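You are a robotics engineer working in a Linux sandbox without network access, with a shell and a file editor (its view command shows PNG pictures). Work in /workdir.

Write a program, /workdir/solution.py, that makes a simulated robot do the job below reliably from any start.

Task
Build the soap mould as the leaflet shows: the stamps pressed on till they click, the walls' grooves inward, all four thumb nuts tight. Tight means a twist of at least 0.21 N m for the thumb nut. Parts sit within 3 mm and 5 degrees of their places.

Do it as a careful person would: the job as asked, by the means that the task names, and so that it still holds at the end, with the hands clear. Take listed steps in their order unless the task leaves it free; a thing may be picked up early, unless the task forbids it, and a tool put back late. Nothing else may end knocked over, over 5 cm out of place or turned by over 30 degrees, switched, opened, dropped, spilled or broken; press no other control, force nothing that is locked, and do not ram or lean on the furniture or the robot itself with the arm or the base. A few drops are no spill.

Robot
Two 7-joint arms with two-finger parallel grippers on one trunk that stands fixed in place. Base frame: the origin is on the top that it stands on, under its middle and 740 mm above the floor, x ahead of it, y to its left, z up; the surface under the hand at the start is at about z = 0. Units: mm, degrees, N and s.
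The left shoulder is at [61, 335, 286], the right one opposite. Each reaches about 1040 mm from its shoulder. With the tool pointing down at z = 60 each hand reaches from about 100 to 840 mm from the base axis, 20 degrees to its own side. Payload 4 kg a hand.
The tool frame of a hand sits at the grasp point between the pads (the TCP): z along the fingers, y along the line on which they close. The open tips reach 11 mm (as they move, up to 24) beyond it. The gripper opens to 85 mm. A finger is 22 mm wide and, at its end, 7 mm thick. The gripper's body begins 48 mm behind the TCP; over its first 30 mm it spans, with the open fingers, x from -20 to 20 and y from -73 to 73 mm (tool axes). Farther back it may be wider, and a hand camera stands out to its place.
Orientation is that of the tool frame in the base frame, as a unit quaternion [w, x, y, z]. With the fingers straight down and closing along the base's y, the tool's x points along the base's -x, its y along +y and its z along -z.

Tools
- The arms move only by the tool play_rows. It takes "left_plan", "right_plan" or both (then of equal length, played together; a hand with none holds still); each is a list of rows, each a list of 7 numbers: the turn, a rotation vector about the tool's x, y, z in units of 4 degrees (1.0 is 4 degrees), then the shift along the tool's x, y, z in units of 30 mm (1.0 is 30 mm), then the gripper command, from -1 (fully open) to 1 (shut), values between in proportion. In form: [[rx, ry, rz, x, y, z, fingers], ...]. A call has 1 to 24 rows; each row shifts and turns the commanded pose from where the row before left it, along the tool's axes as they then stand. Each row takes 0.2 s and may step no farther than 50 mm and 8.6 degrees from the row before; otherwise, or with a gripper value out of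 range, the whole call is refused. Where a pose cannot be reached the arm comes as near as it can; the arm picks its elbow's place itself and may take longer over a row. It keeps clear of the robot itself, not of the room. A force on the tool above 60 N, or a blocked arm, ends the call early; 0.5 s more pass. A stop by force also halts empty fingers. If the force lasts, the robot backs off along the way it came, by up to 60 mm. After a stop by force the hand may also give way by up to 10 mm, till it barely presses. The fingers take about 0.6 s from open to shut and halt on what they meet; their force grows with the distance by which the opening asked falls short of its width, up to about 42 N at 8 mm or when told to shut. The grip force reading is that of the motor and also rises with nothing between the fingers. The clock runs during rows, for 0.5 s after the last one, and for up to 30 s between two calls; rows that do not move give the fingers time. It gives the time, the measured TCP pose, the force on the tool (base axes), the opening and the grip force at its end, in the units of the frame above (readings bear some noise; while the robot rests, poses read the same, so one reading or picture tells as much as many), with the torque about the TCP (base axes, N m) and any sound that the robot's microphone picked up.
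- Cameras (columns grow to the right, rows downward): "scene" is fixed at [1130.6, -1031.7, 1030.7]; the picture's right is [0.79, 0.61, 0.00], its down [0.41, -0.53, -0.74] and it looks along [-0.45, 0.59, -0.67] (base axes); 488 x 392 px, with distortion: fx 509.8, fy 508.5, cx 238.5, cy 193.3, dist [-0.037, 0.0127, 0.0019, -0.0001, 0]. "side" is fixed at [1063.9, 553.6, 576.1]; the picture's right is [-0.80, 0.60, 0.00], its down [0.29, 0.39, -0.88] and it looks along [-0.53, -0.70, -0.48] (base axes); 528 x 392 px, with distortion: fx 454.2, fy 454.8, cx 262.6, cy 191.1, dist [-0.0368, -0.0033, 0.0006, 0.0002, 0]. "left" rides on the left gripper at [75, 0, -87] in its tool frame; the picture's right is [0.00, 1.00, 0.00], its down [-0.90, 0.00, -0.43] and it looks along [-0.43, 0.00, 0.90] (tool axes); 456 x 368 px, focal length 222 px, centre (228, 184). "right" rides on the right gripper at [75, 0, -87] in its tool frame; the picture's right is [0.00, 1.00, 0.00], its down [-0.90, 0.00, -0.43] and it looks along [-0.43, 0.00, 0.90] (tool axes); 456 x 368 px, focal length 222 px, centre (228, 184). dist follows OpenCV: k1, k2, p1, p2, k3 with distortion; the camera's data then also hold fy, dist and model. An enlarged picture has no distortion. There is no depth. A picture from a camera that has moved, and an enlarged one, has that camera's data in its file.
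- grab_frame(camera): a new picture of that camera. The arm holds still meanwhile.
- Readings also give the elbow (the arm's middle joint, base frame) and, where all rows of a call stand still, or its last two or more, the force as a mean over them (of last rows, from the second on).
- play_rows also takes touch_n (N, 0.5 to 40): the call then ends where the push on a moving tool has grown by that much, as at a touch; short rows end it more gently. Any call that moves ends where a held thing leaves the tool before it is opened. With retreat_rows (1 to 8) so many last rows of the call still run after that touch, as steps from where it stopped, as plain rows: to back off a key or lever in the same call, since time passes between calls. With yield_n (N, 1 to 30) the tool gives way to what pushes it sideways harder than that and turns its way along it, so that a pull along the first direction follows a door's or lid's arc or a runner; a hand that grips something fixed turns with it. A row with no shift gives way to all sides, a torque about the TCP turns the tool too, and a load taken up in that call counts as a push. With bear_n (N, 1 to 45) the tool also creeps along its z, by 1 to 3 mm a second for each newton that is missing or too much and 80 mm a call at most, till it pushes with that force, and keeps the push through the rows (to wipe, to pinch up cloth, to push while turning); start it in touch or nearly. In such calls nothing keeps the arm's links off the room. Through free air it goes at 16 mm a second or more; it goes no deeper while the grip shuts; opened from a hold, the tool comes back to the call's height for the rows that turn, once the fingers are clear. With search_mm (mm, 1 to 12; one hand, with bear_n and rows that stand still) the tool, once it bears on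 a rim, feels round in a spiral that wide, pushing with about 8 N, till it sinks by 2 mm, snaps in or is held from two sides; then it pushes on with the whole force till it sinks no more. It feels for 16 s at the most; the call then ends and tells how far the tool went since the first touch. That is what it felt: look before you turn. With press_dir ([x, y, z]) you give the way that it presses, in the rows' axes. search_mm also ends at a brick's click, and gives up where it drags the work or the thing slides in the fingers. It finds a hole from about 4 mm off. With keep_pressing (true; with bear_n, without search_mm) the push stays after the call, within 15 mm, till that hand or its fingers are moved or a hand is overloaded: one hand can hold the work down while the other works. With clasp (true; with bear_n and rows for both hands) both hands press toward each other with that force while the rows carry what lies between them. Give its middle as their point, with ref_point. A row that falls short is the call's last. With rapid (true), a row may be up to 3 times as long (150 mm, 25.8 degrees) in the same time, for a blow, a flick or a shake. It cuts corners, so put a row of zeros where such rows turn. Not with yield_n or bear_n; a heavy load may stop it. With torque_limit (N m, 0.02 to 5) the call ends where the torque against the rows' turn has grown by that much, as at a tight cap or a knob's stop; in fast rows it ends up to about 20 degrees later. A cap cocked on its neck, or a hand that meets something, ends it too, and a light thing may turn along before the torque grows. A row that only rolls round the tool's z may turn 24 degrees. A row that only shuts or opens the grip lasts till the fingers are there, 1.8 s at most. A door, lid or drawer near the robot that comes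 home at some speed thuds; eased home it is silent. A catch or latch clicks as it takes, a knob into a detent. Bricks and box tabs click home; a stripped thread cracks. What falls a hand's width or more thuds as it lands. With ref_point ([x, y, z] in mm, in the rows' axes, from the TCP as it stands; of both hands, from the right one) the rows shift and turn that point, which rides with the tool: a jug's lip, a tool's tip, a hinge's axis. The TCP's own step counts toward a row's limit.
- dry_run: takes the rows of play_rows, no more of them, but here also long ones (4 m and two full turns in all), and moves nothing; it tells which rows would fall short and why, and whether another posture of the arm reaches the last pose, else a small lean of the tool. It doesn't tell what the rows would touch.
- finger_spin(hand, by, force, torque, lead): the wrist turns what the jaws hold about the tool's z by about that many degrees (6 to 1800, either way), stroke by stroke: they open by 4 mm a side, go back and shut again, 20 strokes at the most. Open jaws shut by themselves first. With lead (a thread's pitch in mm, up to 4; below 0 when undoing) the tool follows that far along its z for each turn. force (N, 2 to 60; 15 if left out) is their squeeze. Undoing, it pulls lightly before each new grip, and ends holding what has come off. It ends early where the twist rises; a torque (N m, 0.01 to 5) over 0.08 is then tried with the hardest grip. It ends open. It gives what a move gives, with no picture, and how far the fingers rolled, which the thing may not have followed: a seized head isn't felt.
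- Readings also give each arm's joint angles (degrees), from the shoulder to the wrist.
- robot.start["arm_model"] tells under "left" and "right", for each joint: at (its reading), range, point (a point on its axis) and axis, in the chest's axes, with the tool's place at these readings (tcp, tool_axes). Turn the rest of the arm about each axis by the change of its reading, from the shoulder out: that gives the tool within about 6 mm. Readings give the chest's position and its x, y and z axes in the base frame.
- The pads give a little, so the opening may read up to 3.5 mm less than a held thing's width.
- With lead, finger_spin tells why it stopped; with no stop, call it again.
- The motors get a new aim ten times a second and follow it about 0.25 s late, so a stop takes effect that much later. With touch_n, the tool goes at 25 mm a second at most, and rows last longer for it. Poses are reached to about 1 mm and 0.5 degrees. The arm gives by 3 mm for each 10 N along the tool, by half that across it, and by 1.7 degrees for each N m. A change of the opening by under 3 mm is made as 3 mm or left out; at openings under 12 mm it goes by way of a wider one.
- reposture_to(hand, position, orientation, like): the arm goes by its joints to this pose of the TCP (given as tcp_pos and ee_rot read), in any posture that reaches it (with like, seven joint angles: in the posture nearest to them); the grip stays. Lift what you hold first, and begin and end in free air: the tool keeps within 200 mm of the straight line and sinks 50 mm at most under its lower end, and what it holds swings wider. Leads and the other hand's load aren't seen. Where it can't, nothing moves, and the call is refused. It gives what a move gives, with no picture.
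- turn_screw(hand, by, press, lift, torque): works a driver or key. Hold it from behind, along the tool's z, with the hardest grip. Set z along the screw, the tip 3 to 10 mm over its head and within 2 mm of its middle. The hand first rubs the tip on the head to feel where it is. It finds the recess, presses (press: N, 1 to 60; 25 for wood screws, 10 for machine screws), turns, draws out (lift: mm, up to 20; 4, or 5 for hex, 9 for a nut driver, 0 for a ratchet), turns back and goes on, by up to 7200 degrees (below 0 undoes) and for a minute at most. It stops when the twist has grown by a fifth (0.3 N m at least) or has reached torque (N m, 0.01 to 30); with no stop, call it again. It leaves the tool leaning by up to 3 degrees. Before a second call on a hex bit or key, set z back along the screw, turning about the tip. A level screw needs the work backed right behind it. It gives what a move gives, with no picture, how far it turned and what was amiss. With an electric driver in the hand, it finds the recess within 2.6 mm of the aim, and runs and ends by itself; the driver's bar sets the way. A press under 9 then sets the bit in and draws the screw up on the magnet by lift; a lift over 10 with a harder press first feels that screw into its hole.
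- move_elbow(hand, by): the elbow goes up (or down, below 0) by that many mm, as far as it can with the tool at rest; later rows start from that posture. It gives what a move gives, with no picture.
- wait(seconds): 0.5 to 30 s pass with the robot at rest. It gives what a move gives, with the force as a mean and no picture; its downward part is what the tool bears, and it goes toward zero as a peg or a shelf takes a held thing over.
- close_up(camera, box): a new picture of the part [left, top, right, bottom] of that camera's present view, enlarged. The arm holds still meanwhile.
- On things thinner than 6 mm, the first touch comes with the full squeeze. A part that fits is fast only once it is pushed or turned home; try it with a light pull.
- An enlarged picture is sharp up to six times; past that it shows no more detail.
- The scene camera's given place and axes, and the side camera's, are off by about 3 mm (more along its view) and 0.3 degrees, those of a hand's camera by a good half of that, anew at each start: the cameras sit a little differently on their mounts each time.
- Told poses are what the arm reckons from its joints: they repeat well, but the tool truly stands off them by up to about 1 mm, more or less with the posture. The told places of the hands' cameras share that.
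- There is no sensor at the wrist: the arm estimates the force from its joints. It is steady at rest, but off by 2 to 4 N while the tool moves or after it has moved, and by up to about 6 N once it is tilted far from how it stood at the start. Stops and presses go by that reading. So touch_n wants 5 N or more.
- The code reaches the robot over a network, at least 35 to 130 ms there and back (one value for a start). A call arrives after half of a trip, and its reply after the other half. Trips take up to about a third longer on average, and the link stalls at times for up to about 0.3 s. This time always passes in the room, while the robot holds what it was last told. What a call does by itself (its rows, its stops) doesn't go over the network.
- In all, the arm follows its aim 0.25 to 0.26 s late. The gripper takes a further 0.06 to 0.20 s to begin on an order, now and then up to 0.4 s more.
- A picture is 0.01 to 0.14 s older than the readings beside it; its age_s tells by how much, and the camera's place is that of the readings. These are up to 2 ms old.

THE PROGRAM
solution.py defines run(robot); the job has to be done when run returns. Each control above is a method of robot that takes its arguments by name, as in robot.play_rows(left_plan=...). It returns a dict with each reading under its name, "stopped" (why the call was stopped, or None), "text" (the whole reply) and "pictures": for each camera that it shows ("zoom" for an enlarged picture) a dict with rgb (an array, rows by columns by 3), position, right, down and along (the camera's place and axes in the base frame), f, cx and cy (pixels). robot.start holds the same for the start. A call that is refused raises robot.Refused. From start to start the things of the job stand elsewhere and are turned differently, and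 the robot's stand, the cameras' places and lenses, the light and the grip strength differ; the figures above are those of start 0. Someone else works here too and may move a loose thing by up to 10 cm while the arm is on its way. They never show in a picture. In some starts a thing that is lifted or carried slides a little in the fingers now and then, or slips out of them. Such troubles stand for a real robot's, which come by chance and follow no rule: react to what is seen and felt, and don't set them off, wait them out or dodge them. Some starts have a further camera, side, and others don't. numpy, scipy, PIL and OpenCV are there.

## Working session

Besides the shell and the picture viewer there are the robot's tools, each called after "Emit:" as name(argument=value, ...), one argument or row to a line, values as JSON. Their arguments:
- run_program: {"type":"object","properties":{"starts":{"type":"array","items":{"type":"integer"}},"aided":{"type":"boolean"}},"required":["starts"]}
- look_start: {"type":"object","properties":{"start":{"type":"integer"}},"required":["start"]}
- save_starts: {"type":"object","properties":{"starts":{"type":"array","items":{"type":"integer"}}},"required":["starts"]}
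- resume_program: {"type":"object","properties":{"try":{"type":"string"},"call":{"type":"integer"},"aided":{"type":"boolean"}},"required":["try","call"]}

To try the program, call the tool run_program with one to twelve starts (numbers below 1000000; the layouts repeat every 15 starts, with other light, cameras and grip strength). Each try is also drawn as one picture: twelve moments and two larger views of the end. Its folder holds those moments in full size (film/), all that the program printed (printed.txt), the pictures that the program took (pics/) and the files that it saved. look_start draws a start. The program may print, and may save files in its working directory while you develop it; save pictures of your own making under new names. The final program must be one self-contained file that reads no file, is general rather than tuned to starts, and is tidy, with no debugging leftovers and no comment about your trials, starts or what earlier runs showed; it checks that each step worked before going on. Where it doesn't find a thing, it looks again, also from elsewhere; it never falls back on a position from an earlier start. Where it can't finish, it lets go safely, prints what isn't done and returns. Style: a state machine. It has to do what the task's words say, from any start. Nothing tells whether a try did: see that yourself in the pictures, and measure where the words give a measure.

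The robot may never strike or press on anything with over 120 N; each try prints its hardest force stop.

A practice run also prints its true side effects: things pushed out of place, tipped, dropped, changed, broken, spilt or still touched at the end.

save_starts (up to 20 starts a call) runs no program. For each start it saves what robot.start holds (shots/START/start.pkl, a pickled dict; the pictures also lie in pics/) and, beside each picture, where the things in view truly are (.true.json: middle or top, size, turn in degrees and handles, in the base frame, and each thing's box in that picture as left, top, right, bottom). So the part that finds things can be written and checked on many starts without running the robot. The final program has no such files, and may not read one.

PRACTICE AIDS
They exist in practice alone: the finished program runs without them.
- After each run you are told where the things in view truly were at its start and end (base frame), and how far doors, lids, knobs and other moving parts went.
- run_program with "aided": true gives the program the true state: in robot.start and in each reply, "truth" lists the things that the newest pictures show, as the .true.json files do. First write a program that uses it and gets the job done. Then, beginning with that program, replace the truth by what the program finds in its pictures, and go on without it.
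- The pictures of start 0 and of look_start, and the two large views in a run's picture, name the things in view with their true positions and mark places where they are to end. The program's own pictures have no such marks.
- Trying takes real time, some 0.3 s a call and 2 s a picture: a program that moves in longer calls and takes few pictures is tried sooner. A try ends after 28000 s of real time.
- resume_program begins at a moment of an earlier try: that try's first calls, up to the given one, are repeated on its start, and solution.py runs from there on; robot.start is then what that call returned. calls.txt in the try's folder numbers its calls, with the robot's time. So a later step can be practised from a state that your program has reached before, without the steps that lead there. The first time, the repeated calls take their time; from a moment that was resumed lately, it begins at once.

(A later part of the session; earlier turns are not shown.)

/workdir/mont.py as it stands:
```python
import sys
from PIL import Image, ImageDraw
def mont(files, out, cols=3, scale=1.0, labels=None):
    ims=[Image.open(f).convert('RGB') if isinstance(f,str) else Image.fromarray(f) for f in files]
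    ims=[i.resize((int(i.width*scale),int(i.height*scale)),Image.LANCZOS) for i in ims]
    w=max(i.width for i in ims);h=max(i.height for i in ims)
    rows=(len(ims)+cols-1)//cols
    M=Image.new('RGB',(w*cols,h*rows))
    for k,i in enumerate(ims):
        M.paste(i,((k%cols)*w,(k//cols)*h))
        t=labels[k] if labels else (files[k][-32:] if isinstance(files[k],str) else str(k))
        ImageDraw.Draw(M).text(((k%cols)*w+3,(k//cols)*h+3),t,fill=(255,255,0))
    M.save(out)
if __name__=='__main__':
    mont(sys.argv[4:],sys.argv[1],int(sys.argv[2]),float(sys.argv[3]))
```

```bash
cd /workdir && cat src/90_job.py
```

```text
# ---------------------------------------------------------------- the job

FIRST_LOOKS = [(420, -90), (420, 90), (520, -250), (520, 250), (330, 0)]
STATIONS = [(x, y) for row, y in enumerate(range(-480, 481, 160)) for x in ((-20, 170), (170, -20))[row % 2]]
SURVEY_BOX, SURVEY_RAY = (76, 0, 380, 245), unit([(-0.17, 0, 1)])
FINGER_BOXES = ((88, 207, 184, 285), (272, 207, 368, 285))
ENTRY_OFFSETS = [(0, 0), (0.9, 0), (-0.9, 0), (0, 0.9), (0, -0.9), (1.7, 0), (-1.7, 0)]
NUT_TORQUE, NUT_PITCH = 0.3, 1.0
MOST_SETBACKS = 8


def directions_round(axis, count, slope=0.55):
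    """Directions evenly spread round the upright, the first toward the axis."""
    return [unit(Z + slope * turn(Z * (heading(axis) + 360 * index / count)) @ X) for index in range(count)]


def seat_error(part, kit):
    """How far a part is from its seat, in mm and in degrees."""
    place = inverse(kit @ part.seat) @ part.place
    if part.kind.is_round:
        return np.linalg.norm(place[:3, 3]), angle_between(place[:3, 2], Z)
    return np.linalg.norm(place[:3, 3]), min(np.linalg.norm(turn_of((place @ twin)[:3, :3])) for twin in part.kind.twins)


class Job:
    """The state machine: each state is a method that gives the next state."""

    def __init__(self, robot):
        self.link = Link(robot)
        self.workers = left, right = [Worker(self.link, name) for name in ("left", "right")]
        self.scene = left.scene = right.scene = Scene([left.arm, right.arm])
        left.other, right.other = right, left
        self.worker, self.part = right, None
        self.setbacks = self.surveys = self.reviews = 0
        self.random = np.random.default_rng(0)

    def run(self):
        state = self.find_mould
        while state:
            try:
                state = state()
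            except Setback as setback:
                print(f"Setback: {setback}.")
                self.setbacks += 1
                state = self.recover if self.setbacks <= MOST_SETBACKS else self.finish

    def jitter(self, count):
        """Noise for the planners' costs, so that a step that failed is tried in another way."""
        return self.random.uniform(0, 6 * min(self.setbacks, 4), count)

    def use(self, worker):
        worker.other.park()
        self.worker = worker
        return worker

    def best_placed(self, point):
        """The worker that has a point most easily in reach."""
        tools = [pose(point + Z * 100, tool_rotation(yaw)) for yaw in range(0, 360, 45)]
        return min(self.workers, key=lambda worker: worker.arm.strain(tools).min() + 3 * (worker is not self.worker))

    def find_mould(self):
        """Looks over the table for the mould's base, then calibrates both cameras on it."""
        for worker in self.workers:
            worker.open_to(FULL_OPENING)
            worker.move(glide(worker.tool, shifted(worker.tool, Z * max(400 - worker.tool[2, 3], 0))))
        worker, pictures = self.use(self.worker), []
        for x, y in FIRST_LOOKS:
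            worker.travel(pose((x, y, 400), tool_rotation(worker.arm.side * -20)))
            pictures.append(worker.picture([0, 0, *worker.lens.size]))
            kit = find_base(pictures[-2:])
            if kit is not None:
                break
        else:
            raise Setback("the mould's base is not in sight")
        self.scene.mat = self.scene.kit = max((kit, kit @ spun(Z * 180)),
                                              key=lambda mat: edge_support(MAT, mat, pictures, slack=4)[0])
        kits = [self.calibrate(self.use(hand)) for hand in (worker, worker.other)]
        self.scene.mat = self.scene.kit = mean_pose(kits)
        return self.survey

    def calibrate(self, worker):
        pictures = []
        for yaw in (0, -90, -180):
            rotation = tool_rotation(heading(self.scene.kit[:3, 0]) + worker.arm.side * (yaw - 30))
            aim = worker.lens.mount[:3, 3] + 330 * SURVEY_RAY[0]
            worker.travel(pose(apply(self.scene.kit, Z * BASE_TOP) - rotation @ aim, rotation))
            pictures.append(worker.picture(SURVEY_BOX))
        kit = calibrate(worker.lens, self.scene.kit, pictures, [worker.picture(box) for box in FINGER_BOXES])
        if edge_support(BASE, kit, pictures)[0] < 0.45:
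            self.scene.kit = None
            raise Setback(f"the {worker.name} camera does not show the base clearly")
        measure_grey(worker.lens, kit, pictures)
        return kit

    def survey(self):
        """Takes pictures all over the table, each time from other places, and finds the loose parts in them."""
        scene, pictures = self.scene, []
        shift = self.random.uniform(-45, 45, 2) * (self.surveys > 0)
        self.surveys += 1
        for worker in (self.worker, self.worker.other):
            self.use(worker).open_to(FULL_OPENING)
            stations = [station for station in STATIONS if (station[1] + 40 * worker.arm.side) * worker.arm.side > 0]
            for station in stations[::int(worker.arm.side)]:
                _, tool = worker.vantage(apply(scene.mat, [[*(station + shift), MAT_TOP]]), Z, 380, 0.1, SURVEY_RAY)
                if tool is not None:
                    worker.travel(tool)
                    pictures.append(worker.picture(SURVEY_BOX))
        self.find_kit_again(pictures)
        before, scene.parts = scene.parts, scene.seated()
        wanted = {kind: len(scene.free_seats(kind)) for step in STEPS for kind in step}
        for find in (find_slabs, find_rounds):
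            for kind, place in find(wanted, pictures, scene.mat, scene.things()):
                same = [part for part in before if part.inspected and part.kind.colour == kind.colour
                        and np.linalg.norm(part.place[:3, 3] - place[:3, 3]) < 3]
                scene.parts.append(Part(same[0].kind if same else kind, place, inspected=bool(same)))
        return self.choose

    def find_kit_again(self, pictures):
        scene = self.scene
        inside = [(part.kind.shape, part.place) for part in scene.seated()]
        kit = fit_edges(BASE, scene.kit, pictures, inside, 3, (3, 3, 0.3, 0.05, 0.05, 1))
        if edge_support(BASE, kit, pictures, inside, 0.8)[0] < 0.45:
            kit = find_base(views_of(scene.kit[:3, 3], pictures))
            if kit is None:
                raise Setback("the mould's base is not in sight")
            kit = max((kit, kit @ spun(Z * 180)), key=lambda option: option[:3, 0] @ scene.kit[:3, 0])
        scene.move_kit(kit)

    def choose(self):
        """Takes the next part of the first step of the leaflet that is not done."""
        for step in STEPS:
            parts = [part for part in self.scene.parts if part.kind in step and not part.home
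                     and (part.seat is not None or self.scene.free_seats(part.kind))]
            if parts:
                parts.sort(key=lambda part: (part.seat is None, self.best_placed(part.place[:3, 3]) is not self.worker,
                                             self.random.random() * self.setbacks))
                self.part = parts[0]
                return self.inspect if self.part.seat is None else self.fasten
            lacking = [kind.name for kind in step if self.scene.free_seats(kind)]
            if lacking:
                raise Setback(f"no {lacking[0]} is in sight")
        return self.review

    def inspect(self):
        """Looks closely at the part from several sides to learn just how it lies."""
        part, others = self.part, self.scene.things(self.part)
        worker = self.use(self.best_placed(part.place[:3, 3]))
        worker.open_to(FULL_OPENING)
        if part.kind.is_round:
            outline = part.place[:3, 3] + corners(Shape([(-np.full(3, 20), np.full(3, 20))]), np.eye(4))
            pictures = [worker.look_at(outline, way, 200) for way in directions_round(part.place[:3, 2], 3)]
            score, part.kind, place = fit_round(look_alikes(part.kind), part.place[:3, 3], pictures, others, [part.place])
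        else:
            pictures = []
            for way in directions_round(np.cross(Z, part.place[:3, 0]), 2):
                pictures.append(worker.look_at(corners(part.kind.shape, part.place), way, 240))
                if part.kind in SLABS[:2]:
                    pictures.append(worker.picture_of(corners(Shape([((-35, -11, -23), (35, 11, 23))]), part.place)))
            score, place = fit_slab(part.kind, part.place, pictures, others)
        if score < 0.5:
            raise Setback(f"the {part.kind.name} is not where it was")
        part.place, part.inspected = place, True
        return self.pick if any(part.kind in step for step in self.open_steps()[:1]) else self.choose

    def open_steps(self):
        return [step for step in STEPS if sum(part.home and part.kind in step for part in self.scene.parts)
                < sum(len(kind.seats) for kind in step)]

    def pick(self):
        """Grips the part, after a last look at it between the open fingers, and lifts it."""
        part, shape = self.part, self.part.kind.shape
        plan = plan_pick(part, [self.worker, self.worker.other], self.jitter)
        if plan is None:
            raise Setback(f"the {part.kind.name} leaves no room for the fingers")
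        worker, part.place, grasp, opening = plan
        self.use(worker).open_to(opening)
        worker.travel(backed(part.place @ grasp.tool, APPROACH))
        part.place = self.aim_at(part, part.place, self.scene.things(part))
        self.take(worker, part, grasp)
        worker.withdraw(Z)
        return self.carry

    def aim_at(self, part, place, others, doubt=0.7):
        """The part's pose as the working hand sees it now, where that agrees with the pose known."""
        shape = part.kind.shape
        picture = self.worker.picture_of(corners(shape, place))
        turns = np.array([2, 2, 0.01] if part.kind.is_round else [1, 0.3, 0.5])
        seen = fit_edges(shape, place, [picture], others, 3, np.r_[1, 1, 1, turns] * doubt)
        if edge_support(shape, seen, [picture], others)[0] < 0.45:
            raise Setback(f"the {part.kind.name} is not where it was")
        return seen

    def take(self, worker, part, grasp):
        goal = part.place @ grasp.tool
        if not worker.reach_in(goal):
            raise Setback(f"the fingers met something on their way to the {part.kind.name}")
        worker.settle(goal, tolerance=0.7)
        worker.close_on(part, grasp)
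        if part.kind.is_round:
            worker.hold.grasp = grasp
        else:
            worker.hold.grasp = Grasp(inverse(part.place) @ worker.tool, grasp.width)

    def look_at_hold(self):
        """Measures how the part sits in the fingers."""
        worker = self.worker
        worker.check_grip()
        kind, grasp = worker.hold.part.kind, worker.hold.grasp
        picture = worker.picture_of(corners(kind.shape, worker.held_place))
        support, tool = fit_held(kind, grasp, picture)
        if support < 0.45:
            raise Setback(f"the {kind.name} is not clearly seen in the fingers")
        worker.hold.grasp = Grasp(tool, grasp.width)

    def carry(self):
        """Decides whether this hand can put the part in, or the other one has to take it."""
        self.look_at_hold()
        _, seat, _, _ = plan_seating(self.worker, self.part, self.worker.hold.grasp)
        return self.hand_over if seat is None else self.insert

    def hand_over(self):
        """Holds the part out for the other hand, which takes it from its upper side."""
        giver, receiver, part = self.worker, self.worker.other, self.part
        _, grasp = best_second_grasp(part.kind, giver.hold.grasp,
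                                     functools.cache(lambda grasp: plan_seating(receiver, part, grasp)[0]))
        meeting = None if grasp is None else plan_meeting(giver, grasp, self.jitter)
        if meeting is None:
            raise Setback(f"the {part.kind.name} cannot be handed over")
        giver.travel(meeting @ giver.hold.grasp.tool)
        self.look_at_hold()
        receiver.open_to(grasp.width + 12)
        receiver.travel(backed(giver.held_place @ grasp.tool, 110))
        self.worker, place = receiver, giver.held_place
        others = [(gripper_shape(round(giver.opening), True), giver.tool)]
        for back in (APPROACH, None):
            giver.check_grip()
            place = self.aim_at(part, place, others, 1.5)
            if back and not receiver.reach_in(backed(place @ grasp.tool, back)):
                raise Setback("the hands touched")
        origin, part.place = part.place, place
        try:
            self.take(receiver, part, grasp)
        finally:
            part.place = origin
        giver.hold = None
        giver.let_go(giver.opening + RELEASE_ROOMS[0][0], -giver.tool[:3, 2])
        giver.feel_to(backed(giver.tool, 60), 15)
        giver.park()
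        return self.carry

    def look_at_base(self, points):
        """The kit frame as the working hand sees it now."""
        worker, scene = self.worker, self.scene
        picture = worker.picture_of(points)
        others = [(part.kind.shape, part.place) for part in scene.seated()]
        if worker.hold:
            others.append((worker.hold.part.kind.shape, worker.held_place))
        kit = fit_edges(BASE, scene.kit, [picture], others, 3, (2, 2, 0.2, 0.02, 0.02, 0.5))
        if edge_support(BASE, kit, [picture], others, 0.6)[0] < 0.4:
            raise Setback("the mould's base is not where it was")
        scene.move_kit(kit)

    def insert(self):
        """Brings the part over its seat and lowers it, feeling for the way in."""
        worker, part, scene, kind = self.worker, self.part, self.scene, self.part.kind
        _, seat, tool, opening = plan_seating(worker, part, worker.hold.grasp)
        target = inverse(scene.kit) @ tool @ inverse(worker.hold.grasp.tool)
        outlook = backed(shifted(tool, (scene.kit[:3, 3] - tool[:3, 3]) * (0.4, 0.4, 0) + Z * 60), 110)
        worker.travel(outlook)
        self.look_at_base(corners(BASE, scene.kit))
        entry = kind.entry - kind.halt
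        worker.travel(shifted(scene.kit @ target @ worker.hold.grasp.tool, Z * (entry + 20)))
        self.link.heard = ""
        for attempt, offset in enumerate(ENTRY_OFFSETS):
            if attempt % 3 == 0:
                self.look_at_hold()
            goal = scene.kit @ target @ pose((*offset, 0)) @ worker.hold.grasp.tool
            worker.move(glide(worker.tool, shifted(goal, Z * (entry + 3))))
            worker.settle(shifted(goal, Z * (entry + 3)), kind.shape.high[0])
            if self.lower(goal):
                break
            worker.feel_to(shifted(worker.tool, Z * (goal[2, 3] + entry + 4 - worker.tool[2, 3])), 25)
        else:
            raise Setback(f"the {kind.name} does not go in")
        worker.let_go(opening, unit(Z - worker.tool[:3, 2]) if kind.is_round else Z)
        part.seat, part.place = seat, scene.kit @ target
        return self.fasten

    def lower(self, goal):
        """Lowers the held part till it rests, and tells whether that is at the goal."""
        worker, height = self.worker, math.inf
        for force in (7, 9, 12):
            worker.feel_to(shifted(goal, -Z * 2.5), force)
            before, height = height, worker.tool[2, 3] - goal[2, 3]
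            if height < 1.2 or before - height < 2:
                break
            worker.move([shifted(worker.tool, Z * 2)])
        return height < 1.2

    def fasten(self):
        return self.press if self.part.kind in STAMPS else self.tighten if self.part.kind is NUTS else self.confirm

    def over_part(self, grasp):
        """Brings the better placed hand above the seated part, for a grasp from straight above."""
        part = self.part
        for worker in (self.worker, self.worker.other):
            _, _, tool, _ = plan_release(worker, part, grasp, [part.place])
            if tool is not None:
                self.use(worker).travel(backed(tool, APPROACH))
                return worker, tool
        raise Setback(f"the {part.kind.name} in the mould is out of reach")

    def press(self):
        """Presses the stamp down with the shut finger tips till it clicks."""
        if "snap" not in self.link.heard:
            worker, tool = self.over_part(Grasp(pose(Z * (6 + tip_reach(0)), DOWN), 0))
            worker.open_to(0)
            worker.feel_to(shifted(tool, -Z * 4), 6)
            for force in (30, 45):
                if "snap" not in self.link.heard:
                    worker.play([], rest=20, bear_n=force)
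            worker.withdraw(Z, APPROACH)
        if "snap" not in self.link.heard:
            self.part.seat = None
            raise Setback(f"the {self.part.kind.name} did not click")
        self.link.heard = ""
        return self.done

    def tighten(self):
        """Runs the nut down its rod till the twist is well over what counts as tight."""
        part = self.part
        grasp = Grasp(*rim_grasp(NUT, 0, 6.5))
        self.worker.open_to(grasp.width + 14)
        worker, tool = self.over_part(grasp)
        worker.open_to(grasp.width + 14)
        part.place = self.aim_at(part, tool @ inverse(grasp.tool), self.scene.things(part))
        goal = pose(apply(part.place, grasp.tool[:3, 3]), tool[:3, :3])
        if not worker.reach_in(goal):
            raise Setback("the fingers met something on their way to the thumb nut")
        worker.settle(goal)
        for _ in range(5):
            reply = self.link.call("finger_spin", hand=worker.name, by=1800, force=30, torque=NUT_TORQUE, lead=NUT_PITCH)
            tight = "rose to the torque" in reply["text"]
            if tight or "nothing" in reply["text"]:
                break
        part.place = shifted(part.place, Z * (worker.tool[2, 3] - goal[2, 3]))
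        worker.let_go(grasp.width + 14, Z)
        if not tight:
            raise Setback("the thumb nut did not come tight")
        return self.confirm

    def confirm(self):
        """Looks whether the part sits in its seat."""
        part, scene, worker = self.part, self.scene, self.worker
        worker.open_to(FULL_OPENING)
        outline = corners(part.kind.shape, part.place)
        pictures = [worker.look_at(outline, way, 240) for way in directions_round(part.place[:3, 1], 2, 0.35)]
        doubt = (2, 2, 2, 2, 2, 0.01 if part.kind.is_round else 2)
        part.place = fit_edges(part.kind.shape, part.place, pictures, scene.things(part), 2.5, doubt)
        support = edge_support(part.kind.shape, part.place, pictures, scene.things(part))[0]
        distance, angle = seat_error(part, scene.kit)
        if support < 0.4 or distance > 2.7 or angle > 4:
            part.seat = None
            raise Setback(f"the {part.kind.name} does not sit right")
        return self.done

    def done(self):
        part = self.part
        if part.kind in STAMPS:
            part.place = self.scene.kit @ part.seat
        part.home, self.setbacks = True, 0
        return self.choose

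    def review(self):
        return self.finish

    def free_hands(self):
        """Lays down what a hand holds, and brings both hands into free air."""
        for worker in sorted(self.workers, key=lambda worker: worker.hold is not None):
            if worker.hold and worker.opening < max(worker.hold.grasp.width - 5, 1.5):
                worker.hold = None
            if not worker.hold:
                worker.let_go(min(worker.opening + 10, FULL_OPENING), -worker.tool[:3, 2])
                worker.park()
                continue
            worker.withdraw(Z)
            tool, opening = plan_setting_down(worker)
            if tool is None:
                raise Setback(f"there is no place to lay the {worker.hold.part.kind.name} down")
            worker.travel(shifted(tool, Z * APPROACH))
            worker.reach_in(shifted(tool, -Z * 2))
            worker.let_go(opening, -worker.tool[:3, 2])

    def recover(self):
        self.free_hands()
        return self.find_mould if self.scene.kit is None else self.survey

    def finish(self):
        """Leaves the hands clear, and tells what is not done."""
        try:
            self.free_hands()
            for worker in self.workers:
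                worker.park()
        except Setback as setback:
            print(f"The hands could not be cleared: {setback}.")
        for kind in itertools.chain(*STEPS):
            lacking = len(kind.seats) - sum(part.home for part in self.scene.seated(kind))
            if lacking:
                print(f"Not done: {lacking} of {len(kind.seats)}, {kind.name}.")
        if not self.open_steps():
            print("The mould is built.")


def run(robot):
    Job(robot).run()
```

```bash
cd /workdir && cat dev/dbg.py dev/env.py build.sh; nproc; free -g
```

```text
import pickle, time, os, io, json
np.set_printoptions(precision=2, suppress=True, linewidth=200)
CFG=json.load(open('/workdir/dev/cfg.json'))
KINDS={k.name:k for st in STEPS for k in st}
class Pk(pickle.Pickler):
    def persistent_id(s,o):
        if isinstance(o,Kind): return ('k',o.name)
        if isinstance(o,np.ndarray) and o.shape==(4,4):
            for k in KINDS.values():
                for i,t in enumerate(k.seats):
                    if t is o: return ('s',k.name,i)
        for c in (Part,Hold,Grasp,Lens):
            if o is c: return ('c',c.__name__)
class Un(pickle.Unpickler):
    def persistent_load(s,p): return KINDS[p[1]] if p[0]=='k' else KINDS[p[1]].seats[p[2]] if p[0]=='s' else globals()[p[1]]
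G=dict(calls=0,n=0,state='',t0=time.time(),job=None,cpu=time.process_time())
LOG=open('log.txt','w',buffering=1)
def log(*a): print(*a,file=LOG)
def show(pic,items,tag,others=()):
    im=pic.rgb.copy()
    for sh,T in items:
        pts,_=seen_edges(sh,T,pic,others); uv=pic.project(apply(T,pts))[0]
        for u,v in np.round(uv).astype(int): im[max(v,0):v+1,max(u,0):u+1]=(255,0,255)
    G['n']+=1; cv2.imwrite(f"d{G['n']:03d}_{tag}.jpg",im[...,::-1],[1,92]); return G['n']
def dump(tag,**k):
    def conv(o):
        if isinstance(o,Picture): return ('pic',{a:b for a,b in o.data.items()},o.lens.mount,o.lens.fix,o.lens.grey,o.reading,o.opening)
        if isinstance(o,Shape): return ('shape',[n for n,v in globals().items() if v is o][:1] or o.boxes)
        if isinstance(o,Kind): return ('kind',o.name)
        if isinstance(o,(list,tuple)): return [conv(x) for x in o]
        return o
    pickle.dump({a:conv(b) for a,b in k.items()},open(f"p{G['n']:03d}_{tag}.pkl",'wb'))
_call=Link.call
def call(s,control,**k):
    G['calls']+=1; r=_call(s,control,**k)
    odd=[l for l in r['text'].split('\n') if l and not l.startswith(('left_','right_','chest','time_s')) and 'joints allow' not in l]
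    if control!='close_up' and (odd or r['stopped']) and (control!='play_rows' or 'touch_n' not in k or any('heard' in l or 'left the' in l for l in odd) or CFG.get('verbose')):
        log('     ',G['calls'],control,'|'.join(odd)[:260])
    if 'truth' in r and r['truth']: G['truth']=r['truth']
    return r
Link.call=call
def kitpose(T):
    P=inverse(G['job'].scene.kit)@T; return f"{P[:3,3].round(1)} tilt {angle_between(P[:3,2],Z):.0f} yaw {heading(P[:3,0]):.1f}"
def hook(owner,name,after):
    f=owner[name] if isinstance(owner,dict) else getattr(owner,name)
    def g(*a,**k):
        r=f(*a,**k); after(r,*a,**k); return r
    g.__name__=name
    if isinstance(owner,dict): owner[name]=g
    else: setattr(owner,name,g)
def caller(n=3):
    import sys; return sys._getframe(n).f_code.co_name
def on_support(r,shape,place,pictures,others=(),slack=0.4):
    c=caller()
    if c in('aim_at','look_at_base','confirm','fit_held','review'):
        n=[show(p,[(shape,place)],c,others) for p in pictures]; log(f'    {c} d{n} support {r[0]:.2f}/{r[1]}',kitpose(place))
        if CFG.get('dump'): dump(c,shape=shape,place=place,pictures=pictures,others=others)
hook(globals(),'edge_support',on_support)
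def on_round(r,kinds,middle,pictures,others,guesses=()):
    if caller()=='inspect':
        n=[show(p,[(r[1].shape,r[2])],'insp',others) for p in pictures]; log(f'    inspect d{n} {r[1].name} {r[0]:.2f}',kitpose(r[2])); dump('insp',kinds=kinds,middle=middle,pictures=pictures,others=others,result=r,guesses=guesses)
hook(globals(),'fit_round',on_round)
def on_slab(r,kind,guess,pictures,others,**k):
    if caller()=='inspect':
        n=[show(p,[(kind.shape,r[1])],'insp',others) for p in pictures]; log(f'    inspect d{n} {kind.name} {r[0]:.2f}',kitpose(r[1])); dump('insp',kind=kind,guess=guess,pictures=pictures,others=others,result=r)
hook(globals(),'fit_slab',on_slab)
def on_find(r,wanted,pictures,mat,known):
    log('    found',len(r),'of',sum(v for k,v in wanted.items() if k.is_round==(r[0][0].is_round if r else True)),'; '.join(f"{k.name[:7]} {apply(inverse(mat),T[:3,3]).round()} {angle_between(T[:3,2],Z):.0f}" for k,T in r))
    if len(known)==3+len(G['job'].scene.seated()): G['n']+=1; dump('survey',pictures=pictures,mat=mat,known=known,wanted=[(k,v) for k,v in wanted.items()])
for n in('find_slabs','find_rounds'): hook(globals(),n,on_find)
def gtxt(g): return f"grasp {g.tool[:3,3].round(1)} from {angle_between(g.tool[:3,2],-Z):.0f} w{g.width:.0f} c{g.cost:.0f}"
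hook(globals(),'plan_pick',lambda r,*a: log('    pick',r and (r[0].name,gtxt(r[2]),'open',r[3],'lean',round(float(lean_of(r[1]@r[2].tool))))))
hook(globals(),'plan_meeting',lambda r,giver,grasp,j: log('    meet',gtxt(grasp),r is not None and (kitpose(r),lean_of([r@giver.hold.grasp.tool,r@grasp.tool]))))
hook(globals(),'fit_held',lambda r,kind,grasp,p: log('       held moved',step_between(inverse(grasp.tool),inverse(r[1])),'opening',p.opening))
hook(Job,'lower',lambda r,s,goal: log('    lower',r,step_between(goal,s.worker.tool),s.worker.read('ft_force')))
hook(Job,'calibrate',lambda r,s,w: log('    cal',w.name,step_between(np.eye(4),w.lens.fix),step_between(s.scene.kit,r),w.lens.grey))
hook(Worker,'reposture',lambda r,s,g: log('    REPOSTURE',s.name,s.read('joint angles')))
hook(Worker,'reach_in',lambda r,s,g: r or log('    reach_in failed',step_between(g,s.tool),s.read('ft_force')))
def save(job,state):
    b=io.BytesIO(); Pk(b).dump(dict(state=state,parts=job.scene.parts,mat=job.scene.mat,kit=job.scene.kit,part=job.part,worker=job.worker.name,heard=job.link.heard,n=G['n'],calls=G['calls'],readings={k:v for k,v in job.link.readings.items() if k!='pictures'},
        hands=[(w.lens,w.hold,w.command) for w in job.workers],counts=(job.setbacks,job.surveys,job.reviews),shoulders=[w.arm.shoulder for w in job.workers]))
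    G.setdefault('states',{})[G['calls'],state]=b.getvalue(); pickle.dump(G['states'],open('states.pkl','wb'))
def run(robot):
    state='find_mould'
    if CFG.get('resume'):
        S=pickle.load(open(f"/workdir/runs/{CFG['resume'][0]}/states.pkl",'rb')); key=[k for k in S if k[0]==CFG['resume'][1]][-1]
        d=Un(io.BytesIO(S[key])).load(); st=dict(d['readings']); st.update(robot.start)
        st['pictures']={n:dict(right=X,down=Y,along=Z,position=0*X,f=222,cx=228,cy=184,rgb=np.zeros((368,456,3))) for n in('left','right')}
        class R:
            start=st
            def __getattr__(s,n): return getattr(robot,n)
        job=Job(R()); sc=job.scene; sc.parts,sc.mat,sc.kit,job.part,job.link.heard=d['parts'],d['mat'],d['kit'],d['part'],d['heard']
        job.setbacks,job.surveys,job.reviews=d['counts']; G['n'],G['calls'],state=d['n'],d['calls'],d['state']
        for w,h in zip(job.workers,d['hands']):
            w.lens,w.hold,w.command=h
            if w.name==d['worker']: job.worker=w
    else: job=Job(robot)
    G['job']=job; state=getattr(job,state); total=0
    while state:
        save(job,state.__name__)
        if state.__name__ not in('choose','done','fasten'): log(f"[{G['calls']} t{job.link.readings['time_s']:.0f} r{time.time()-G['t0']:.0f} c{time.process_time()-G['cpu']:.0f}] {state.__name__} {job.part.kind.name if job.part else ''} {job.worker.name}")
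        if CFG.get('stop_at')==[state.__name__,job.part.kind.name if job.part else '']: break
        try: state=state()
        except Setback as e:
            print('Setback',G['calls'],e); log('  SETBACK',e); job.setbacks+=1; total+=1
            state=job.recover if job.setbacks<=MOST_SETBACKS else job.finish
            if total>CFG.get('max_setbacks',99): break
    print('home',sum(p.home for p in job.scene.parts),'setbacks',total,'real',round(time.time()-G['t0']))
import glob,pickle,sys,json,time
sys.path.insert(0,'/workdir')
from mont import mont
for _f in sorted(glob.glob('/workdir/src/[0-9]*.py')): exec(compile(open(_f).read(),_f,'exec'))
np.set_printoptions(precision=2, suppress=True, linewidth=200)
def load(f): return pickle.load(open(f,'rb'))
def mklens(m):
    l=Lens(dict(right=X,down=Y,along=Z,position=0*X,f=222.5,cx=228,cy=184,rgb=np.zeros((368,456,3))),np.eye(4)); l.mount=m; return l
def survey(run):
    d=load(f'/workdir/runs/{run}/survey.pkl')
    d['lens']={n:mklens(m) for n,m in d['mount'].items()}
    for p in d['pics']: p['pic']=Picture(p['data'],d['lens'][p['hand']],p['tool'],p['opening'])
    b=[t for t in d['truth'] if 'base' in t['name']][0]
    d['kit']=pose(np.array(b['centre'])*[1,1,0],turn(Z*(b['yaw']-90)))
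    return d
def draw(pic,items,scale=1,others=()):
    im=cv2.resize(pic.rgb,None,fx=scale,fy=scale,interpolation=cv2.INTER_CUBIC)
    for k,(sh,T) in enumerate(items):
        pts,_=seen_edges(sh,T,pic,others); uv=(pic.project(apply(T,pts))[0]+.5)*scale-.5
        for u,v in np.round(uv).astype(int): im[max(v,0):v+1+(scale>1),max(u,0):u+1+(scale>1)]=[(255,0,255),(0,255,255),(0,0,255)][k%3]
    return im
def rawpic(f):
    d=load(f); C=camera_pose(d); M=pose([75,0,-87],turn([-20,-20,88.45])); return Picture(d,mklens(M),C@inverse(M),85)
RUNS=[f'008_start{s}' for s in (0,7,8,9,12,13)]
def calibrated(run):
    d=survey(run); Ks=[]
    for n in('right','left'):
        ps=[p for p in d['pics'] if p['hand']==n]
        Ks.append(calibrate(d['lens'][n],d['kit'],[p['pic'] for p in ps if p['tag']!='finger'],[p['pic'] for p in ps if p['tag']=='finger']))
    d['K']=mean_pose(Ks); d['views']=[p['pic'] for p in d['pics'] if p['tag'] not in('finger','first')]; return d
DEBUG=[]
def match_truth(d,kind,T):
    key=kind.name.replace(' wall',' mould wall').replace(' stamp',' soap stamp')
    c=[(np.linalg.norm(np.array(t['centre'])-T[:3,3]),t) for t in d['truth'] if t['name']==key]
    return min(c,key=lambda e:e[0]) if c else (0,dict(tilt=-1,yaw=0))
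#!/bin/bash
cd /workdir; cat src/[0-9]*.py "$@" > solution.py; python3 -m py_compile solution.py
2
               total        used        free      shared  buff/cache   available
Mem:               3           0           3           0           0           3
Swap:              0           0           0
```

```bash
cd /workdir && cat runs/018_start4/log.txt | cut -c1-220 | sed -n '1,12p;88,200p'
```

```text
[0 t0 r0 c0] find_mould  right
      1 play_rows left joints allow a turn about the tool's z of: [60.0, -350.0]
      2 play_rows left joints allow a turn about the tool's z of: [50.0, -340.0]
      3 play_rows right joints allow a turn about the tool's z of: [350.0, -60.0]
      4 play_rows right joints allow a turn about the tool's z of: [350.0, -50.0]
      5 play_rows left joints allow a turn about the tool's z of: [130.0, -270.0]
      6 play_rows right joints allow a turn about the tool's z of: [350.0, -50.0]
      8 play_rows right joints allow a turn about the tool's z of: [360.0, -20.0]
      10 play_rows right joints allow a turn about the tool's z of: [230.0, -200.0]
      11 play_rows right joints allow a turn about the tool's z of: [140.0, -300.0]
      13 play_rows right joints allow a turn about the tool's z of: [240.0, -210.0]
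    cal right [-0.01 -0.45  1.57  0.08 -0.01 -0.03] [-0.35 -0.23 -0.75  0.01  0.01  0.02] [0.06 0.12]
    look_at_base d[14] support 0.84/302 [-0.  -0.1  0.1] tilt 0 yaw 0.0
      107 play_rows right joints allow a turn about the tool's z of: [250.0, -210.0]
    fit_held d[15] support 0.89/51 [-39.4  -0.4  63.8] tilt 0 yaw -135.1
       held moved [ 0.09  0.01 -0.18  0.07  0.04  0.  ] opening 28.8
      109 play_rows right joints allow a turn about the tool's z of: [250.0, -200.0]
      110 play_rows right joints allow a turn about the tool's z of: [250.0, -200.0]
      111 play_rows right joints allow a turn about the tool's z of: [250.0, -200.0]
      112 play_rows right joints allow a turn about the tool's z of: [250.0, -210.0]
      113 play_rows right joints allow a turn about the tool's z of: [250.0, -210.0]
      114 play_rows right joints allow a turn about the tool's z of: [250.0, -210.0]
    lower True [ 0.14 -0.12  0.66  0.09  0.02  0.12] [-1.   0.5 -0.4]
      116 play_rows right joints allow a turn about the tool's z of: [250.0, -210.0]
[117 t230 r506 c37] press mint stamp right
      118 play_rows right joints allow a turn about the tool's z of: [250.0, -210.0]
      119 play_rows right joints allow a turn about the tool's z of: [250.0, -210.0]
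      121 play_rows right joints allow a turn about the tool's z of: [250.0, -210.0]
      122 play_rows right joints allow a turn about the tool's z of: [250.0, -210.0]|heard: snap
[124 t249 r598 c37] inspect mint stamp right
      125 play_rows right joints allow a turn about the tool's z of: [250.0, -210.0]
      126 play_rows right joints allow a turn about the tool's z of: [240.0, -140.0]
      128 play_rows right joints allow a turn about the tool's z of: [280.0, -120.0]
      130 play_rows right joints allow a turn about the tool's z of: [170.0, -240.0]
    inspect d[16, 17, 18] mint stamp 0.75 [ 225.7 -179.1   14.6] tilt 43 yaw -0.4
[131 t262 r622 c38] pick mint stamp right
    pick ('right', 'grasp [ 8.6  0.  17.2] from 45 w30 c14', 'open', np.float64(46.0), 'lean', 2)
      132 play_rows right joints allow a turn about the tool's z of: [170.0, -240.0]
      133 play_rows right joints allow a turn about the tool's z of: [190.0, -180.0]
    aim_at d[19] support 0.88/80 [ 225.4 -179.    14.9] tilt 43 yaw 179.6
      136 play_rows right joints allow a turn about the tool's z of: [190.0, -180.0]
[137 t273 r648 c38] carry mint stamp right
    fit_held d[20] support 0.89/47 [ 225.6 -178.6   45.5] tilt 44 yaw 179.6
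       held moved [ 0.13  0.   -0.41 -0.03 -0.47  0.  ] opening 29.9
[138 t273 r649 c38] insert mint stamp right
      139 play_rows right joints allow a turn about the tool's z of: [310.0, -130.0]
    look_at_base d[21] support 0.91/250 [ 0.8 -0.  -0.1] tilt 0 yaw -0.0
      141 play_rows right joints allow a turn about the tool's z of: [320.0, -130.0]
    fit_held d[22] support 0.88/46 [38.3  0.1 63.1] tilt 0 yaw -90.0
       held moved [-0.   -0.   -0.06 -0.    0.39 -0.  ] opening 29.9
      143 play_rows right joints allow a turn about the tool's z of: [320.0, -130.0]
      144 play_rows right joints allow a turn about the tool's z of: [320.0, -130.0]
      145 play_rows right joints allow a turn about the tool's z of: [320.0, -130.0]
      146 play_rows right joints allow a turn about the tool's z of: [320.0, -130.0]
      147 play_rows right joints allow a turn about the tool's z of: [320.0, -130.0]
      148 play_rows right joints allow a turn about the tool's z of: [320.0, -130.0]
    lower True [0.01 0.75 0.39 0.01 0.12 0.05] [-1.3 -0.8  3.1]
      150 play_rows right joints allow a turn about the tool's z of: [320.0, -130.0]
[151 t294 r711 c38] press mint stamp right
      152 play_rows right joints allow a turn about the tool's z of: [240.0, -190.0]
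      153 play_rows right joints allow a turn about the tool's z of: [240.0, -190.0]
      155 play_rows right joints allow a turn about the tool's z of: [250.0, -190.0]|heard: snap
[156 t309 r768 c38] inspect lavender stamp right
      157 play_rows right joints allow a turn about the tool's z of: [240.0, -190.0]
      158 play_rows right joints allow a turn about the tool's z of: [230.0, -140.0]
      160 play_rows right joints allow a turn about the tool's z of: [300.0, -120.0]
      162 play_rows right joints allow a turn about the tool's z of: [230.0, -190.0]
    inspect d[23, 24, 25] lavender stamp 0.90 [ 182.1 -264.5   20.4] tilt 0 yaw 69.1
[163 t321 r789 c39] pick lavender stamp right
    pick ('right', 'grasp [ 0.   0.  18.9] from 0 w30 c3', 'open', np.float64(46.0), 'lean', 0)
      164 play_rows right joints allow a turn about the tool's z of: [230.0, -190.0]
      165 play_rows right joints allow a turn about the tool's z of: [90.0, -290.0]
    aim_at d[26] support 0.92/82 [ 181.7 -264.5   20.2] tilt 0 yaw -110.9
      168 play_rows right joints allow a turn about the tool's z of: [100.0, -290.0]
[169 t334 r818 c39] carry lavender stamp right
    fit_held d[27] support 0.90/55 [ 181.6 -264.5   50.2] tilt 0 yaw -110.9
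       held moved [-0.78 -0.01  0.14 -0.01  0.48 -0.  ] opening 29.5
[170 t334 r818 c40] insert lavender stamp right
      171 play_rows right joints allow a turn about the tool's z of: [220.0, -220.0]
    look_at_base d[28] support 0.85/314 [-0.   0.6  0.1] tilt 0 yaw 0.0
      173 play_rows right joints allow a turn about the tool's z of: [220.0, -220.0]
    fit_held d[29] support 0.88/50 [ 38.6 -56.4  62.8] tilt 0 yaw 15.1
       held moved [-0.13  0.   -0.31  0.06 -0.13 -0.  ] opening 28.8
      175 play_rows right joints allow a turn about the tool's z of: [220.0, -220.0]
      176 play_rows right joints allow a turn about the tool's z of: [220.0, -220.0]
      177 play_rows right joints allow a turn about the tool's z of: [220.0, -220.0]
      178 play_rows right joints allow a turn about the tool's z of: [220.0, -220.0]
    lower True [ 0.44 -0.34  0.55 -0.16 -0.03 -0.18] [0.1 0.4 0.6]
      180 play_rows right joints allow a turn about the tool's z of: [220.0, -220.0]
[181 t352 r871 c40] press lavender stamp right
      182 play_rows right joints allow a turn about the tool's z of: [220.0, -220.0]
      183 play_rows right joints allow a turn about the tool's z of: [220.0, -220.0]
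      185 play_rows right joints allow a turn about the tool's z of: [220.0, -220.0]|heard: snap
[186 t366 r921 c40] inspect honey stamp right
      187 play_rows right joints allow a turn about the tool's z of: [330.0, -70.0]
      188 play_rows left joints allow a turn about the tool's z of: [90.0, -270.0]
      189 play_rows left joints allow a turn about the tool's z of: [100.0, -310.0]
      191 play_rows left joints allow a turn about the tool's z of: [170.0, -200.0]
      193 play_rows left joints allow a turn about the tool's z of: [220.0, -210.0]
    inspect d[30, 31, 32] honey stamp 0.86 [183.2  13.8  19.3] tilt 0 yaw 48.8
[194 t383 r957 c41] pick honey stamp left
    pick ('left', 'grasp [ 0.   0.  18.9] from 0 w30 c3', 'open', np.float64(46.0), 'lean', 0)
      195 play_rows left joints allow a turn about the tool's z of: [220.0, -210.0]
      196 play_rows left joints allow a turn about the tool's z of: [100.0, -270.0]
    aim_at d[33] support 0.94/82 [183.5  13.9  19.5] tilt 0 yaw -131.2
      199 play_rows left joints allow a turn about the tool's z of: [110.0, -270.0]
[200 t396 r987 c42] carry honey stamp left
    fit_held d[34] support 0.88/55 [183.1  13.3  49.9] tilt 0 yaw -131.5
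       held moved [ 0.04 -0.03  0.16 -0.04  0.11 -0.  ] opening 29.5
[201 t396 r988 c42] insert honey stamp left
      202 play_rows left joints allow a turn about the tool's z of: [190.0, -230.0]
    look_at_base d[35] support 0.89/244 [ 0.3  0.1 -0.2] tilt 0 yaw 0.0
      204 play_rows left joints allow a turn about the tool's z of: [190.0, -240.0]
    fit_held d[36] support 0.88/55 [39.2 56.4 63.7] tilt 0 yaw -74.8
       held moved [ 0.02 -0.01  0.04 -0.02  0.07 -0.  ] opening 29.5
      206 play_rows left joints allow a turn about the tool's z of: [190.0, -240.0]
      207 play_rows left joints allow a turn about the tool's z of: [190.0, -240.0]
      208 play_rows left joints allow a turn about the tool's z of: [190.0, -240.0]
      209 play_rows left joints allow a turn about the tool's z of: [190.0, -240.0]
      210 play_rows left joints allow a turn about the tool's z of: [190.0, -240.0]
      211 play_rows left joints allow a turn about the tool's z of: [190.0, -240.0]
    lower True [-0.25 -0.46  0.73 -0.15 -0.1   0.07] [ 0.2 -1.9  0.9]
      213 play_rows left joints allow a turn about the tool's z of: [190.0, -240.0]
[214 t416 r1045 c42] press honey stamp left
      215 play_rows left joints allow a turn about the tool's z of: [190.0, -240.0]
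```

```bash
cd /workdir && grep -v "joints allow" runs/018_start4/log.txt | cut -c1-200 | sed -n '1,22p'; echo ...; grep -v "joints allow" runs/018_start4/log.txt | cut -c1-200 | tail -62; sed -n '95,125p' runs/018_start4/calls.txt | cut -c1-150
```

```text
[0 t0 r0 c0] find_mould  right
    cal right [-0.01 -0.45  1.57  0.08 -0.01 -0.03] [-0.35 -0.23 -0.75  0.01  0.01  0.02] [0.06 0.12]
    cal left [-2.01  2.64  2.   -0.11  0.05 -0.  ] [-0.46  0.01 -1.06  0.    0.01  0.01] [0.02 0.07]
[26 t52 r87 c2] survey  left
    found 9 of 9 clamp b [  2. 300.  30.] 180; short w [   2. -176.   37.] 1; long di [  2. 170.  35.] 1; short w [   2. -232.   37.] 0; cross d [  2. 210.  35.] 1; long wa [  17. -296.   37.] 1; long
    found 8 of 10 honey s [149. -83.  20.] 3; honey s [184.  14.  20.] 1; thumb n [112. 203.  23.] 2; thumb n [137. 308.  24.] 2; thumb n [183. 337.  24.] 5; mint st [ 176. -201.   20.] 1; mint st [ 2
[61 t100 r200 c32] inspect honey stamp right
    inspect d[2, 3, 4] honey stamp 0.79 [149.6 -82.8  19.8] tilt 0 yaw -36.2
[68 t142 r263 c34] pick honey stamp right
    pick ('right', 'grasp [ 0.   0.  18.9] from 0 w30 c3', 'open', np.float64(46.0), 'lean', 0)
    aim_at d[5] support 0.94/81 [149.7 -83.2  19.9] tilt 0 yaw 143.8
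[74 t155 r291 c35] carry honey stamp right
    fit_held d[6] support 0.83/55 [149.2 -83.7  65.4] tilt 0 yaw 143.7
       held moved [ 0.42  0.   -0.15  0.03 -0.06  0.  ] opening 29.9
[75 t155 r292 c35] insert honey stamp right
    look_at_base d[7] support 0.89/296 [ 0.2 -0.1  0. ] tilt 0 yaw -0.0
    fit_held d[8] support 0.89/55 [-38.8 -56.5  63. ] tilt 0 yaw -135.0
       held moved [ 0.02  0.   -0.16 -0.02  0.29  0.  ] opening 29.9
    lower True [ 0.46 -0.12  0.42 -0.37  0.16  0.1 ] [-0.3 -0.5  0.3]
[85 t171 r336 c35] press honey stamp right
[90 t184 r390 c35] inspect mint stamp right
    inspect d[9, 10, 11] mint stamp 0.89 [ 176.5 -201.    20.6] tilt 0 yaw 81.0
...
[275 t545 r1344 c66] carry lavender stamp right
    fit_held d[42] support 0.90/55 [ 162.5 -156.6   49.5] tilt 0 yaw 90.8
       held moved [ 0.24  0.   -0.66 -0.04  0.03 -0.  ] opening 29.9
[276 t545 r1344 c66] insert lavender stamp right
    look_at_base d[43] support 0.85/294 [ 0.2 -0.2  0. ] tilt 0 yaw 0.0
    fit_held d[44] support 0.91/50 [-38.5  55.8  63.8] tilt 0 yaw 74.8
       held moved [-0.04 -0.01  0.05 -0.04  0.15 -0.  ] opening 29.2
    lower True [ 0.07  0.28  0.56  0.05 -0.01 -0.05] [-0.7 -0.6 -1. ]
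[288 t563 r1400 c66] press lavender stamp right
[295 t582 r1473 c66] inspect long wall right
    inspect d[45, 46, 47, 48] long wall 0.90 [  16.4 -295.5   36.7] tilt 0 yaw -180.0
[304 t598 r1500 c66] pick long wall right
    pick ('right', 'grasp [ 0.   0.  24.3] from 0 w21 c0', 'open', np.float64(37.0), 'lean', 0)
    aim_at d[49] support 0.93/193 [  16.5 -295.2   37. ] tilt 0 yaw -179.9
[310 t609 r1523 c66] carry long wall right
    fit_held d[50] support 0.90/92 [  17.1 -295.2   67.4] tilt 0 yaw -179.9
       held moved [-0.05  0.02  0.14 -0.26  0.08 -0.04] opening 20.9
[311 t609 r1524 c66] insert long wall right
    look_at_base d[51] support 0.88/241 [0.2 0.4 0. ] tilt 0 yaw -0.1
    fit_held d[52] support 0.83/88 [-86.3   0.3 147.9] tilt 1 yaw -90.1
       held moved [-0.46 -0.01  0.39 -0.04 -0.54 -0.1 ] opening 20.9
    lower True [-0.14 -0.35 -0.84 -0.06 -0.21  0.02] [-0.3 -0.5  0. ]
[322 t629 r1583 c66] confirm long wall right
    confirm d[53, 54] support 0.87/759 [-86.5  -1.   54.8] tilt 0 yaw -90.0
[327 t640 r1600 c67] inspect long wall right
    inspect d[55, 56, 57, 58] long wall 0.91 [  47.  -374.4   36.1] tilt 0 yaw -1.9
[334 t646 r1614 c67] pick long wall right
    pick ('right', 'grasp [ 0.   0.  24.3] from 0 w21 c0', 'open', np.float64(37.0), 'lean', 0)
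    aim_at d[59] support 0.92/191 [  47.3 -374.6   36.9] tilt 0 yaw -2.0
[341 t660 r1642 c67] carry long wall right
    fit_held d[60] support 0.86/97 [  47.6 -374.7   66.4] tilt 0 yaw -2.0
       held moved [ 0.2  -0.13  0.31  0.11 -0.04  0.04] opening 21.2
[342 t660 r1643 c67] insert long wall right
    look_at_base d[61] support 0.82/178 [ 0.6 -0.3  0.1] tilt 0 yaw 0.1
    fit_held d[62] support 0.86/97 [ 87.   -0.2 147.8] tilt 1 yaw 89.9
       held moved [ 0.15 -0.01 -0.04 -0.02  0.29 -0.05] opening 21.2
    lower True [ 0.21 -0.11 -0.24 -0.02  0.01  0.28] [-1.4  0.1  0.7]
[355 t684 r1709 c67] confirm long wall right
    confirm d[63, 64] support 0.88/755 [86.5 -0.3 54.3] tilt 0 yaw 89.7
[360 t693 r1725 c67] inspect short wall right
    inspect d[65, 66, 67, 68] short wall 0.77 [   0.5 -232.9   36.5] tilt 3 yaw -179.9
[367 t702 r1740 c68] pick short wall right
    pick ('right', 'grasp [ 0.   0.  24.5] from 0 w12 c0', 'open', np.float64(28.0), 'lean', 3)
    aim_at d[69] support 0.87/128 [   0.7 -232.8   36.8] tilt 3 yaw -179.9
[375 t718 r1773 c68] carry short wall right
    fit_held d[70] support 0.69/59 [   0.7 -233.1   67.3] tilt 4 yaw -179.2
       held moved [-0.35 -0.21  0.34  0.51 -0.03  0.7 ] opening 11.9
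[376 t718 r1774 c68] insert short wall right
    look_at_base d[71] support 0.77/217 [-0.3  0.2  0.1] tilt 0 yaw -0.0
    fit_held d[72] support 0.73/57 [  0.6  88.5 120. ] tilt 1 yaw -180.0
       held moved [ 0.04 -0.11  0.21  0.27 -0.5  -0.07] opening 11.9
    lower False [  0.12  -0.56 -23.48  -0.09  -0.13   0.08] [ 0.7 -0.7 -1.7]
    lower False [  0.57  -0.02 -20.98   0.11   0.12  -0.04] [-1.2 -1.5 -0.7]
    lower False [ -0.3   -0.93 -21.38   0.26  -0.21   0.2 ] [ 0.1  0.3 -1.2]
    fit_held d[73] support 0.51/60 [  0.9  88.7 102.8] tilt 2 yaw -179.5
       held moved [ 0.16 -0.15 -1.09  0.32 -1.34  0.64] opening 11.9
    lower False [  1.07  -0.54 -22.97  -0.12  -0.06   0.25] [-3.3  0.4 -0.7]
    lower False [  1.36  -0.33 -23.37   0.09   0.19   0.02] [-0.4 -1.3 -0.1]
    lower False [  0.64  -0.98 -23.88  -0.13   0.06   0.13] [ 0.  -0.9 -1.1]
    fit_held d[74] support 0.44/59 [ -3.3  88.5 102.6] tilt 0 yaw -179.8
       held moved [ 1.04 -0.07 -0.55  0.17  0.23  0.18] opening 11.9
  SETBACK the short wall is not clearly seen in the fingers
95 192.1 s close_up
96 195.8 s play_rows
97 195.9 s close_up
98 198.3 s play_rows
99 201.8 s play_rows
100 201.9 s close_up
101 204.3 s play_rows
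102 205.5 s play_rows
103 207.3 s play_rows
104 207.5 s close_up
105 213.0 s play_rows
106 213.2 s close_up
107 215.6 s play_rows
108 215.7 s close_up
109 216.6 s play_rows
110 218.4 s play_rows
111 220.2 s play_rows
112 222.0 s play_rows
113 223.8 s play_rows
114 225.7 s play_rows
115 227.0 s play_rows
116 228.2 s play_rows
117 230.0 s play_rows
118 231.9 s play_rows
119 233.1 s play_rows
120 235.9 s play_rows
121 240.5 s play_rows
122 245.1 s play_rows
123 246.7 s play_rows
124 249.1 s play_rows
125 250.7 s play_rows
```

```bash
cd /workdir && ls runs/018_start4 | tail -22 | tr '\n' ' '; ls runs/018_start4/film; python3 mont.py v/a.png 2 1.0 runs/018_start4/d070*.jpg runs/018_start4/d072*.jpg runs/018_start4/d073*.jpg runs/018_start4/d074*.jpg; cat mont.py
```

```text
d071_look_at_base.jpg d072_fit_held.jpg d073_fit_held.jpg d074_fit_held.jpg film film.png log.txt p001_survey.pkl p004_insp.pkl p011_insp.pkl p018_insp.pkl p025_insp.pkl p032_insp.pkl p037_survey.pkl p040_insp.pkl p048_insp.pkl p058_insp.pkl p068_insp.pkl pics printed.txt solution.py states.pkl 00_0s.png
01_28s.png
02_64s.png
03_88s.png
04_142s.png
05_177s.png
06_254s.png
07_321s.png
08_402s.png
09_522s.png
10_718s.png
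11_809s.png
import sys
from PIL import Image, ImageDraw
def mont(files, out, cols=3, scale=1.0, labels=None):
    ims=[Image.open(f).convert('RGB') if isinstance(f,str) else Image.fromarray(f) for f in files]
    ims=[i.resize((int(i.width*scale),int(i.height*scale)),Image.LANCZOS) for i in ims]
    w=max(i.width for i in ims);h=max(i.height for i in ims)
    rows=(len(ims)+cols-1)//cols
    M=Image.new('RGB',(w*cols,h*rows))
    for k,i in enumerate(ims):
        M.paste(i,((k%cols)*w,(k//cols)*h))
        t=labels[k] if labels else (files[k][-32:] if isinstance(files[k],str) else str(k))
        ImageDraw.Draw(M).text(((k%cols)*w+3,(k//cols)*h+3),t,fill=(255,255,0))
    M.save(out)
if __name__=='__main__':
    mont(sys.argv[4:],sys.argv[1],int(sys.argv[2]),float(sys.argv[3]))
```

View /workdir/v/a.png

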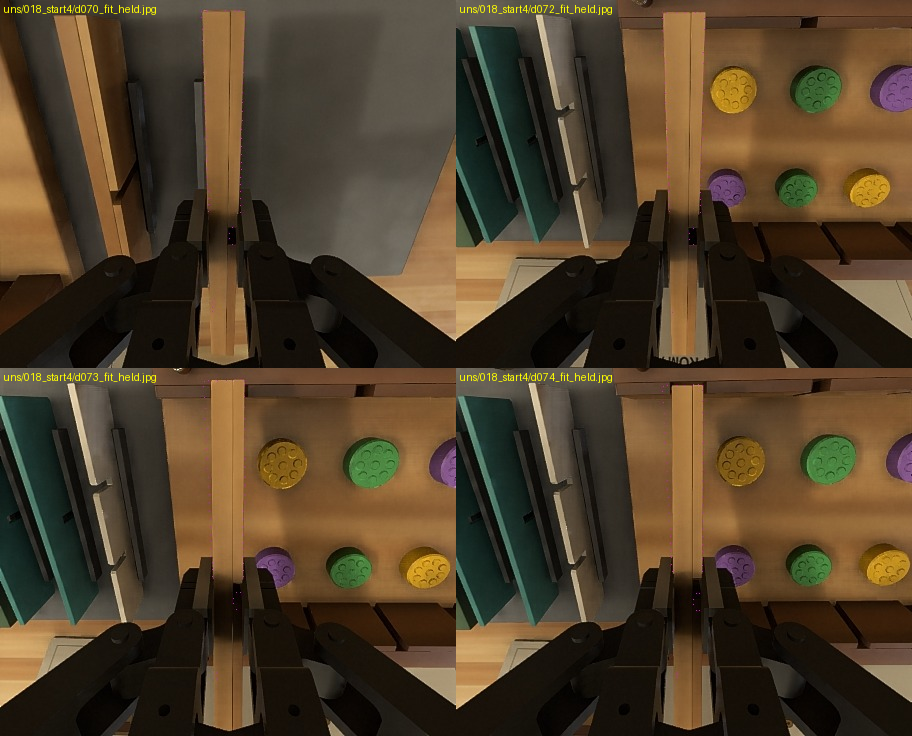

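```bash
cd /workdir && echo '{"max_setbacks":1,"stop_at":["survey",""]}' > dev/cfg.json && ./build.sh dev/dbg.py
```

```text
(no output)
```

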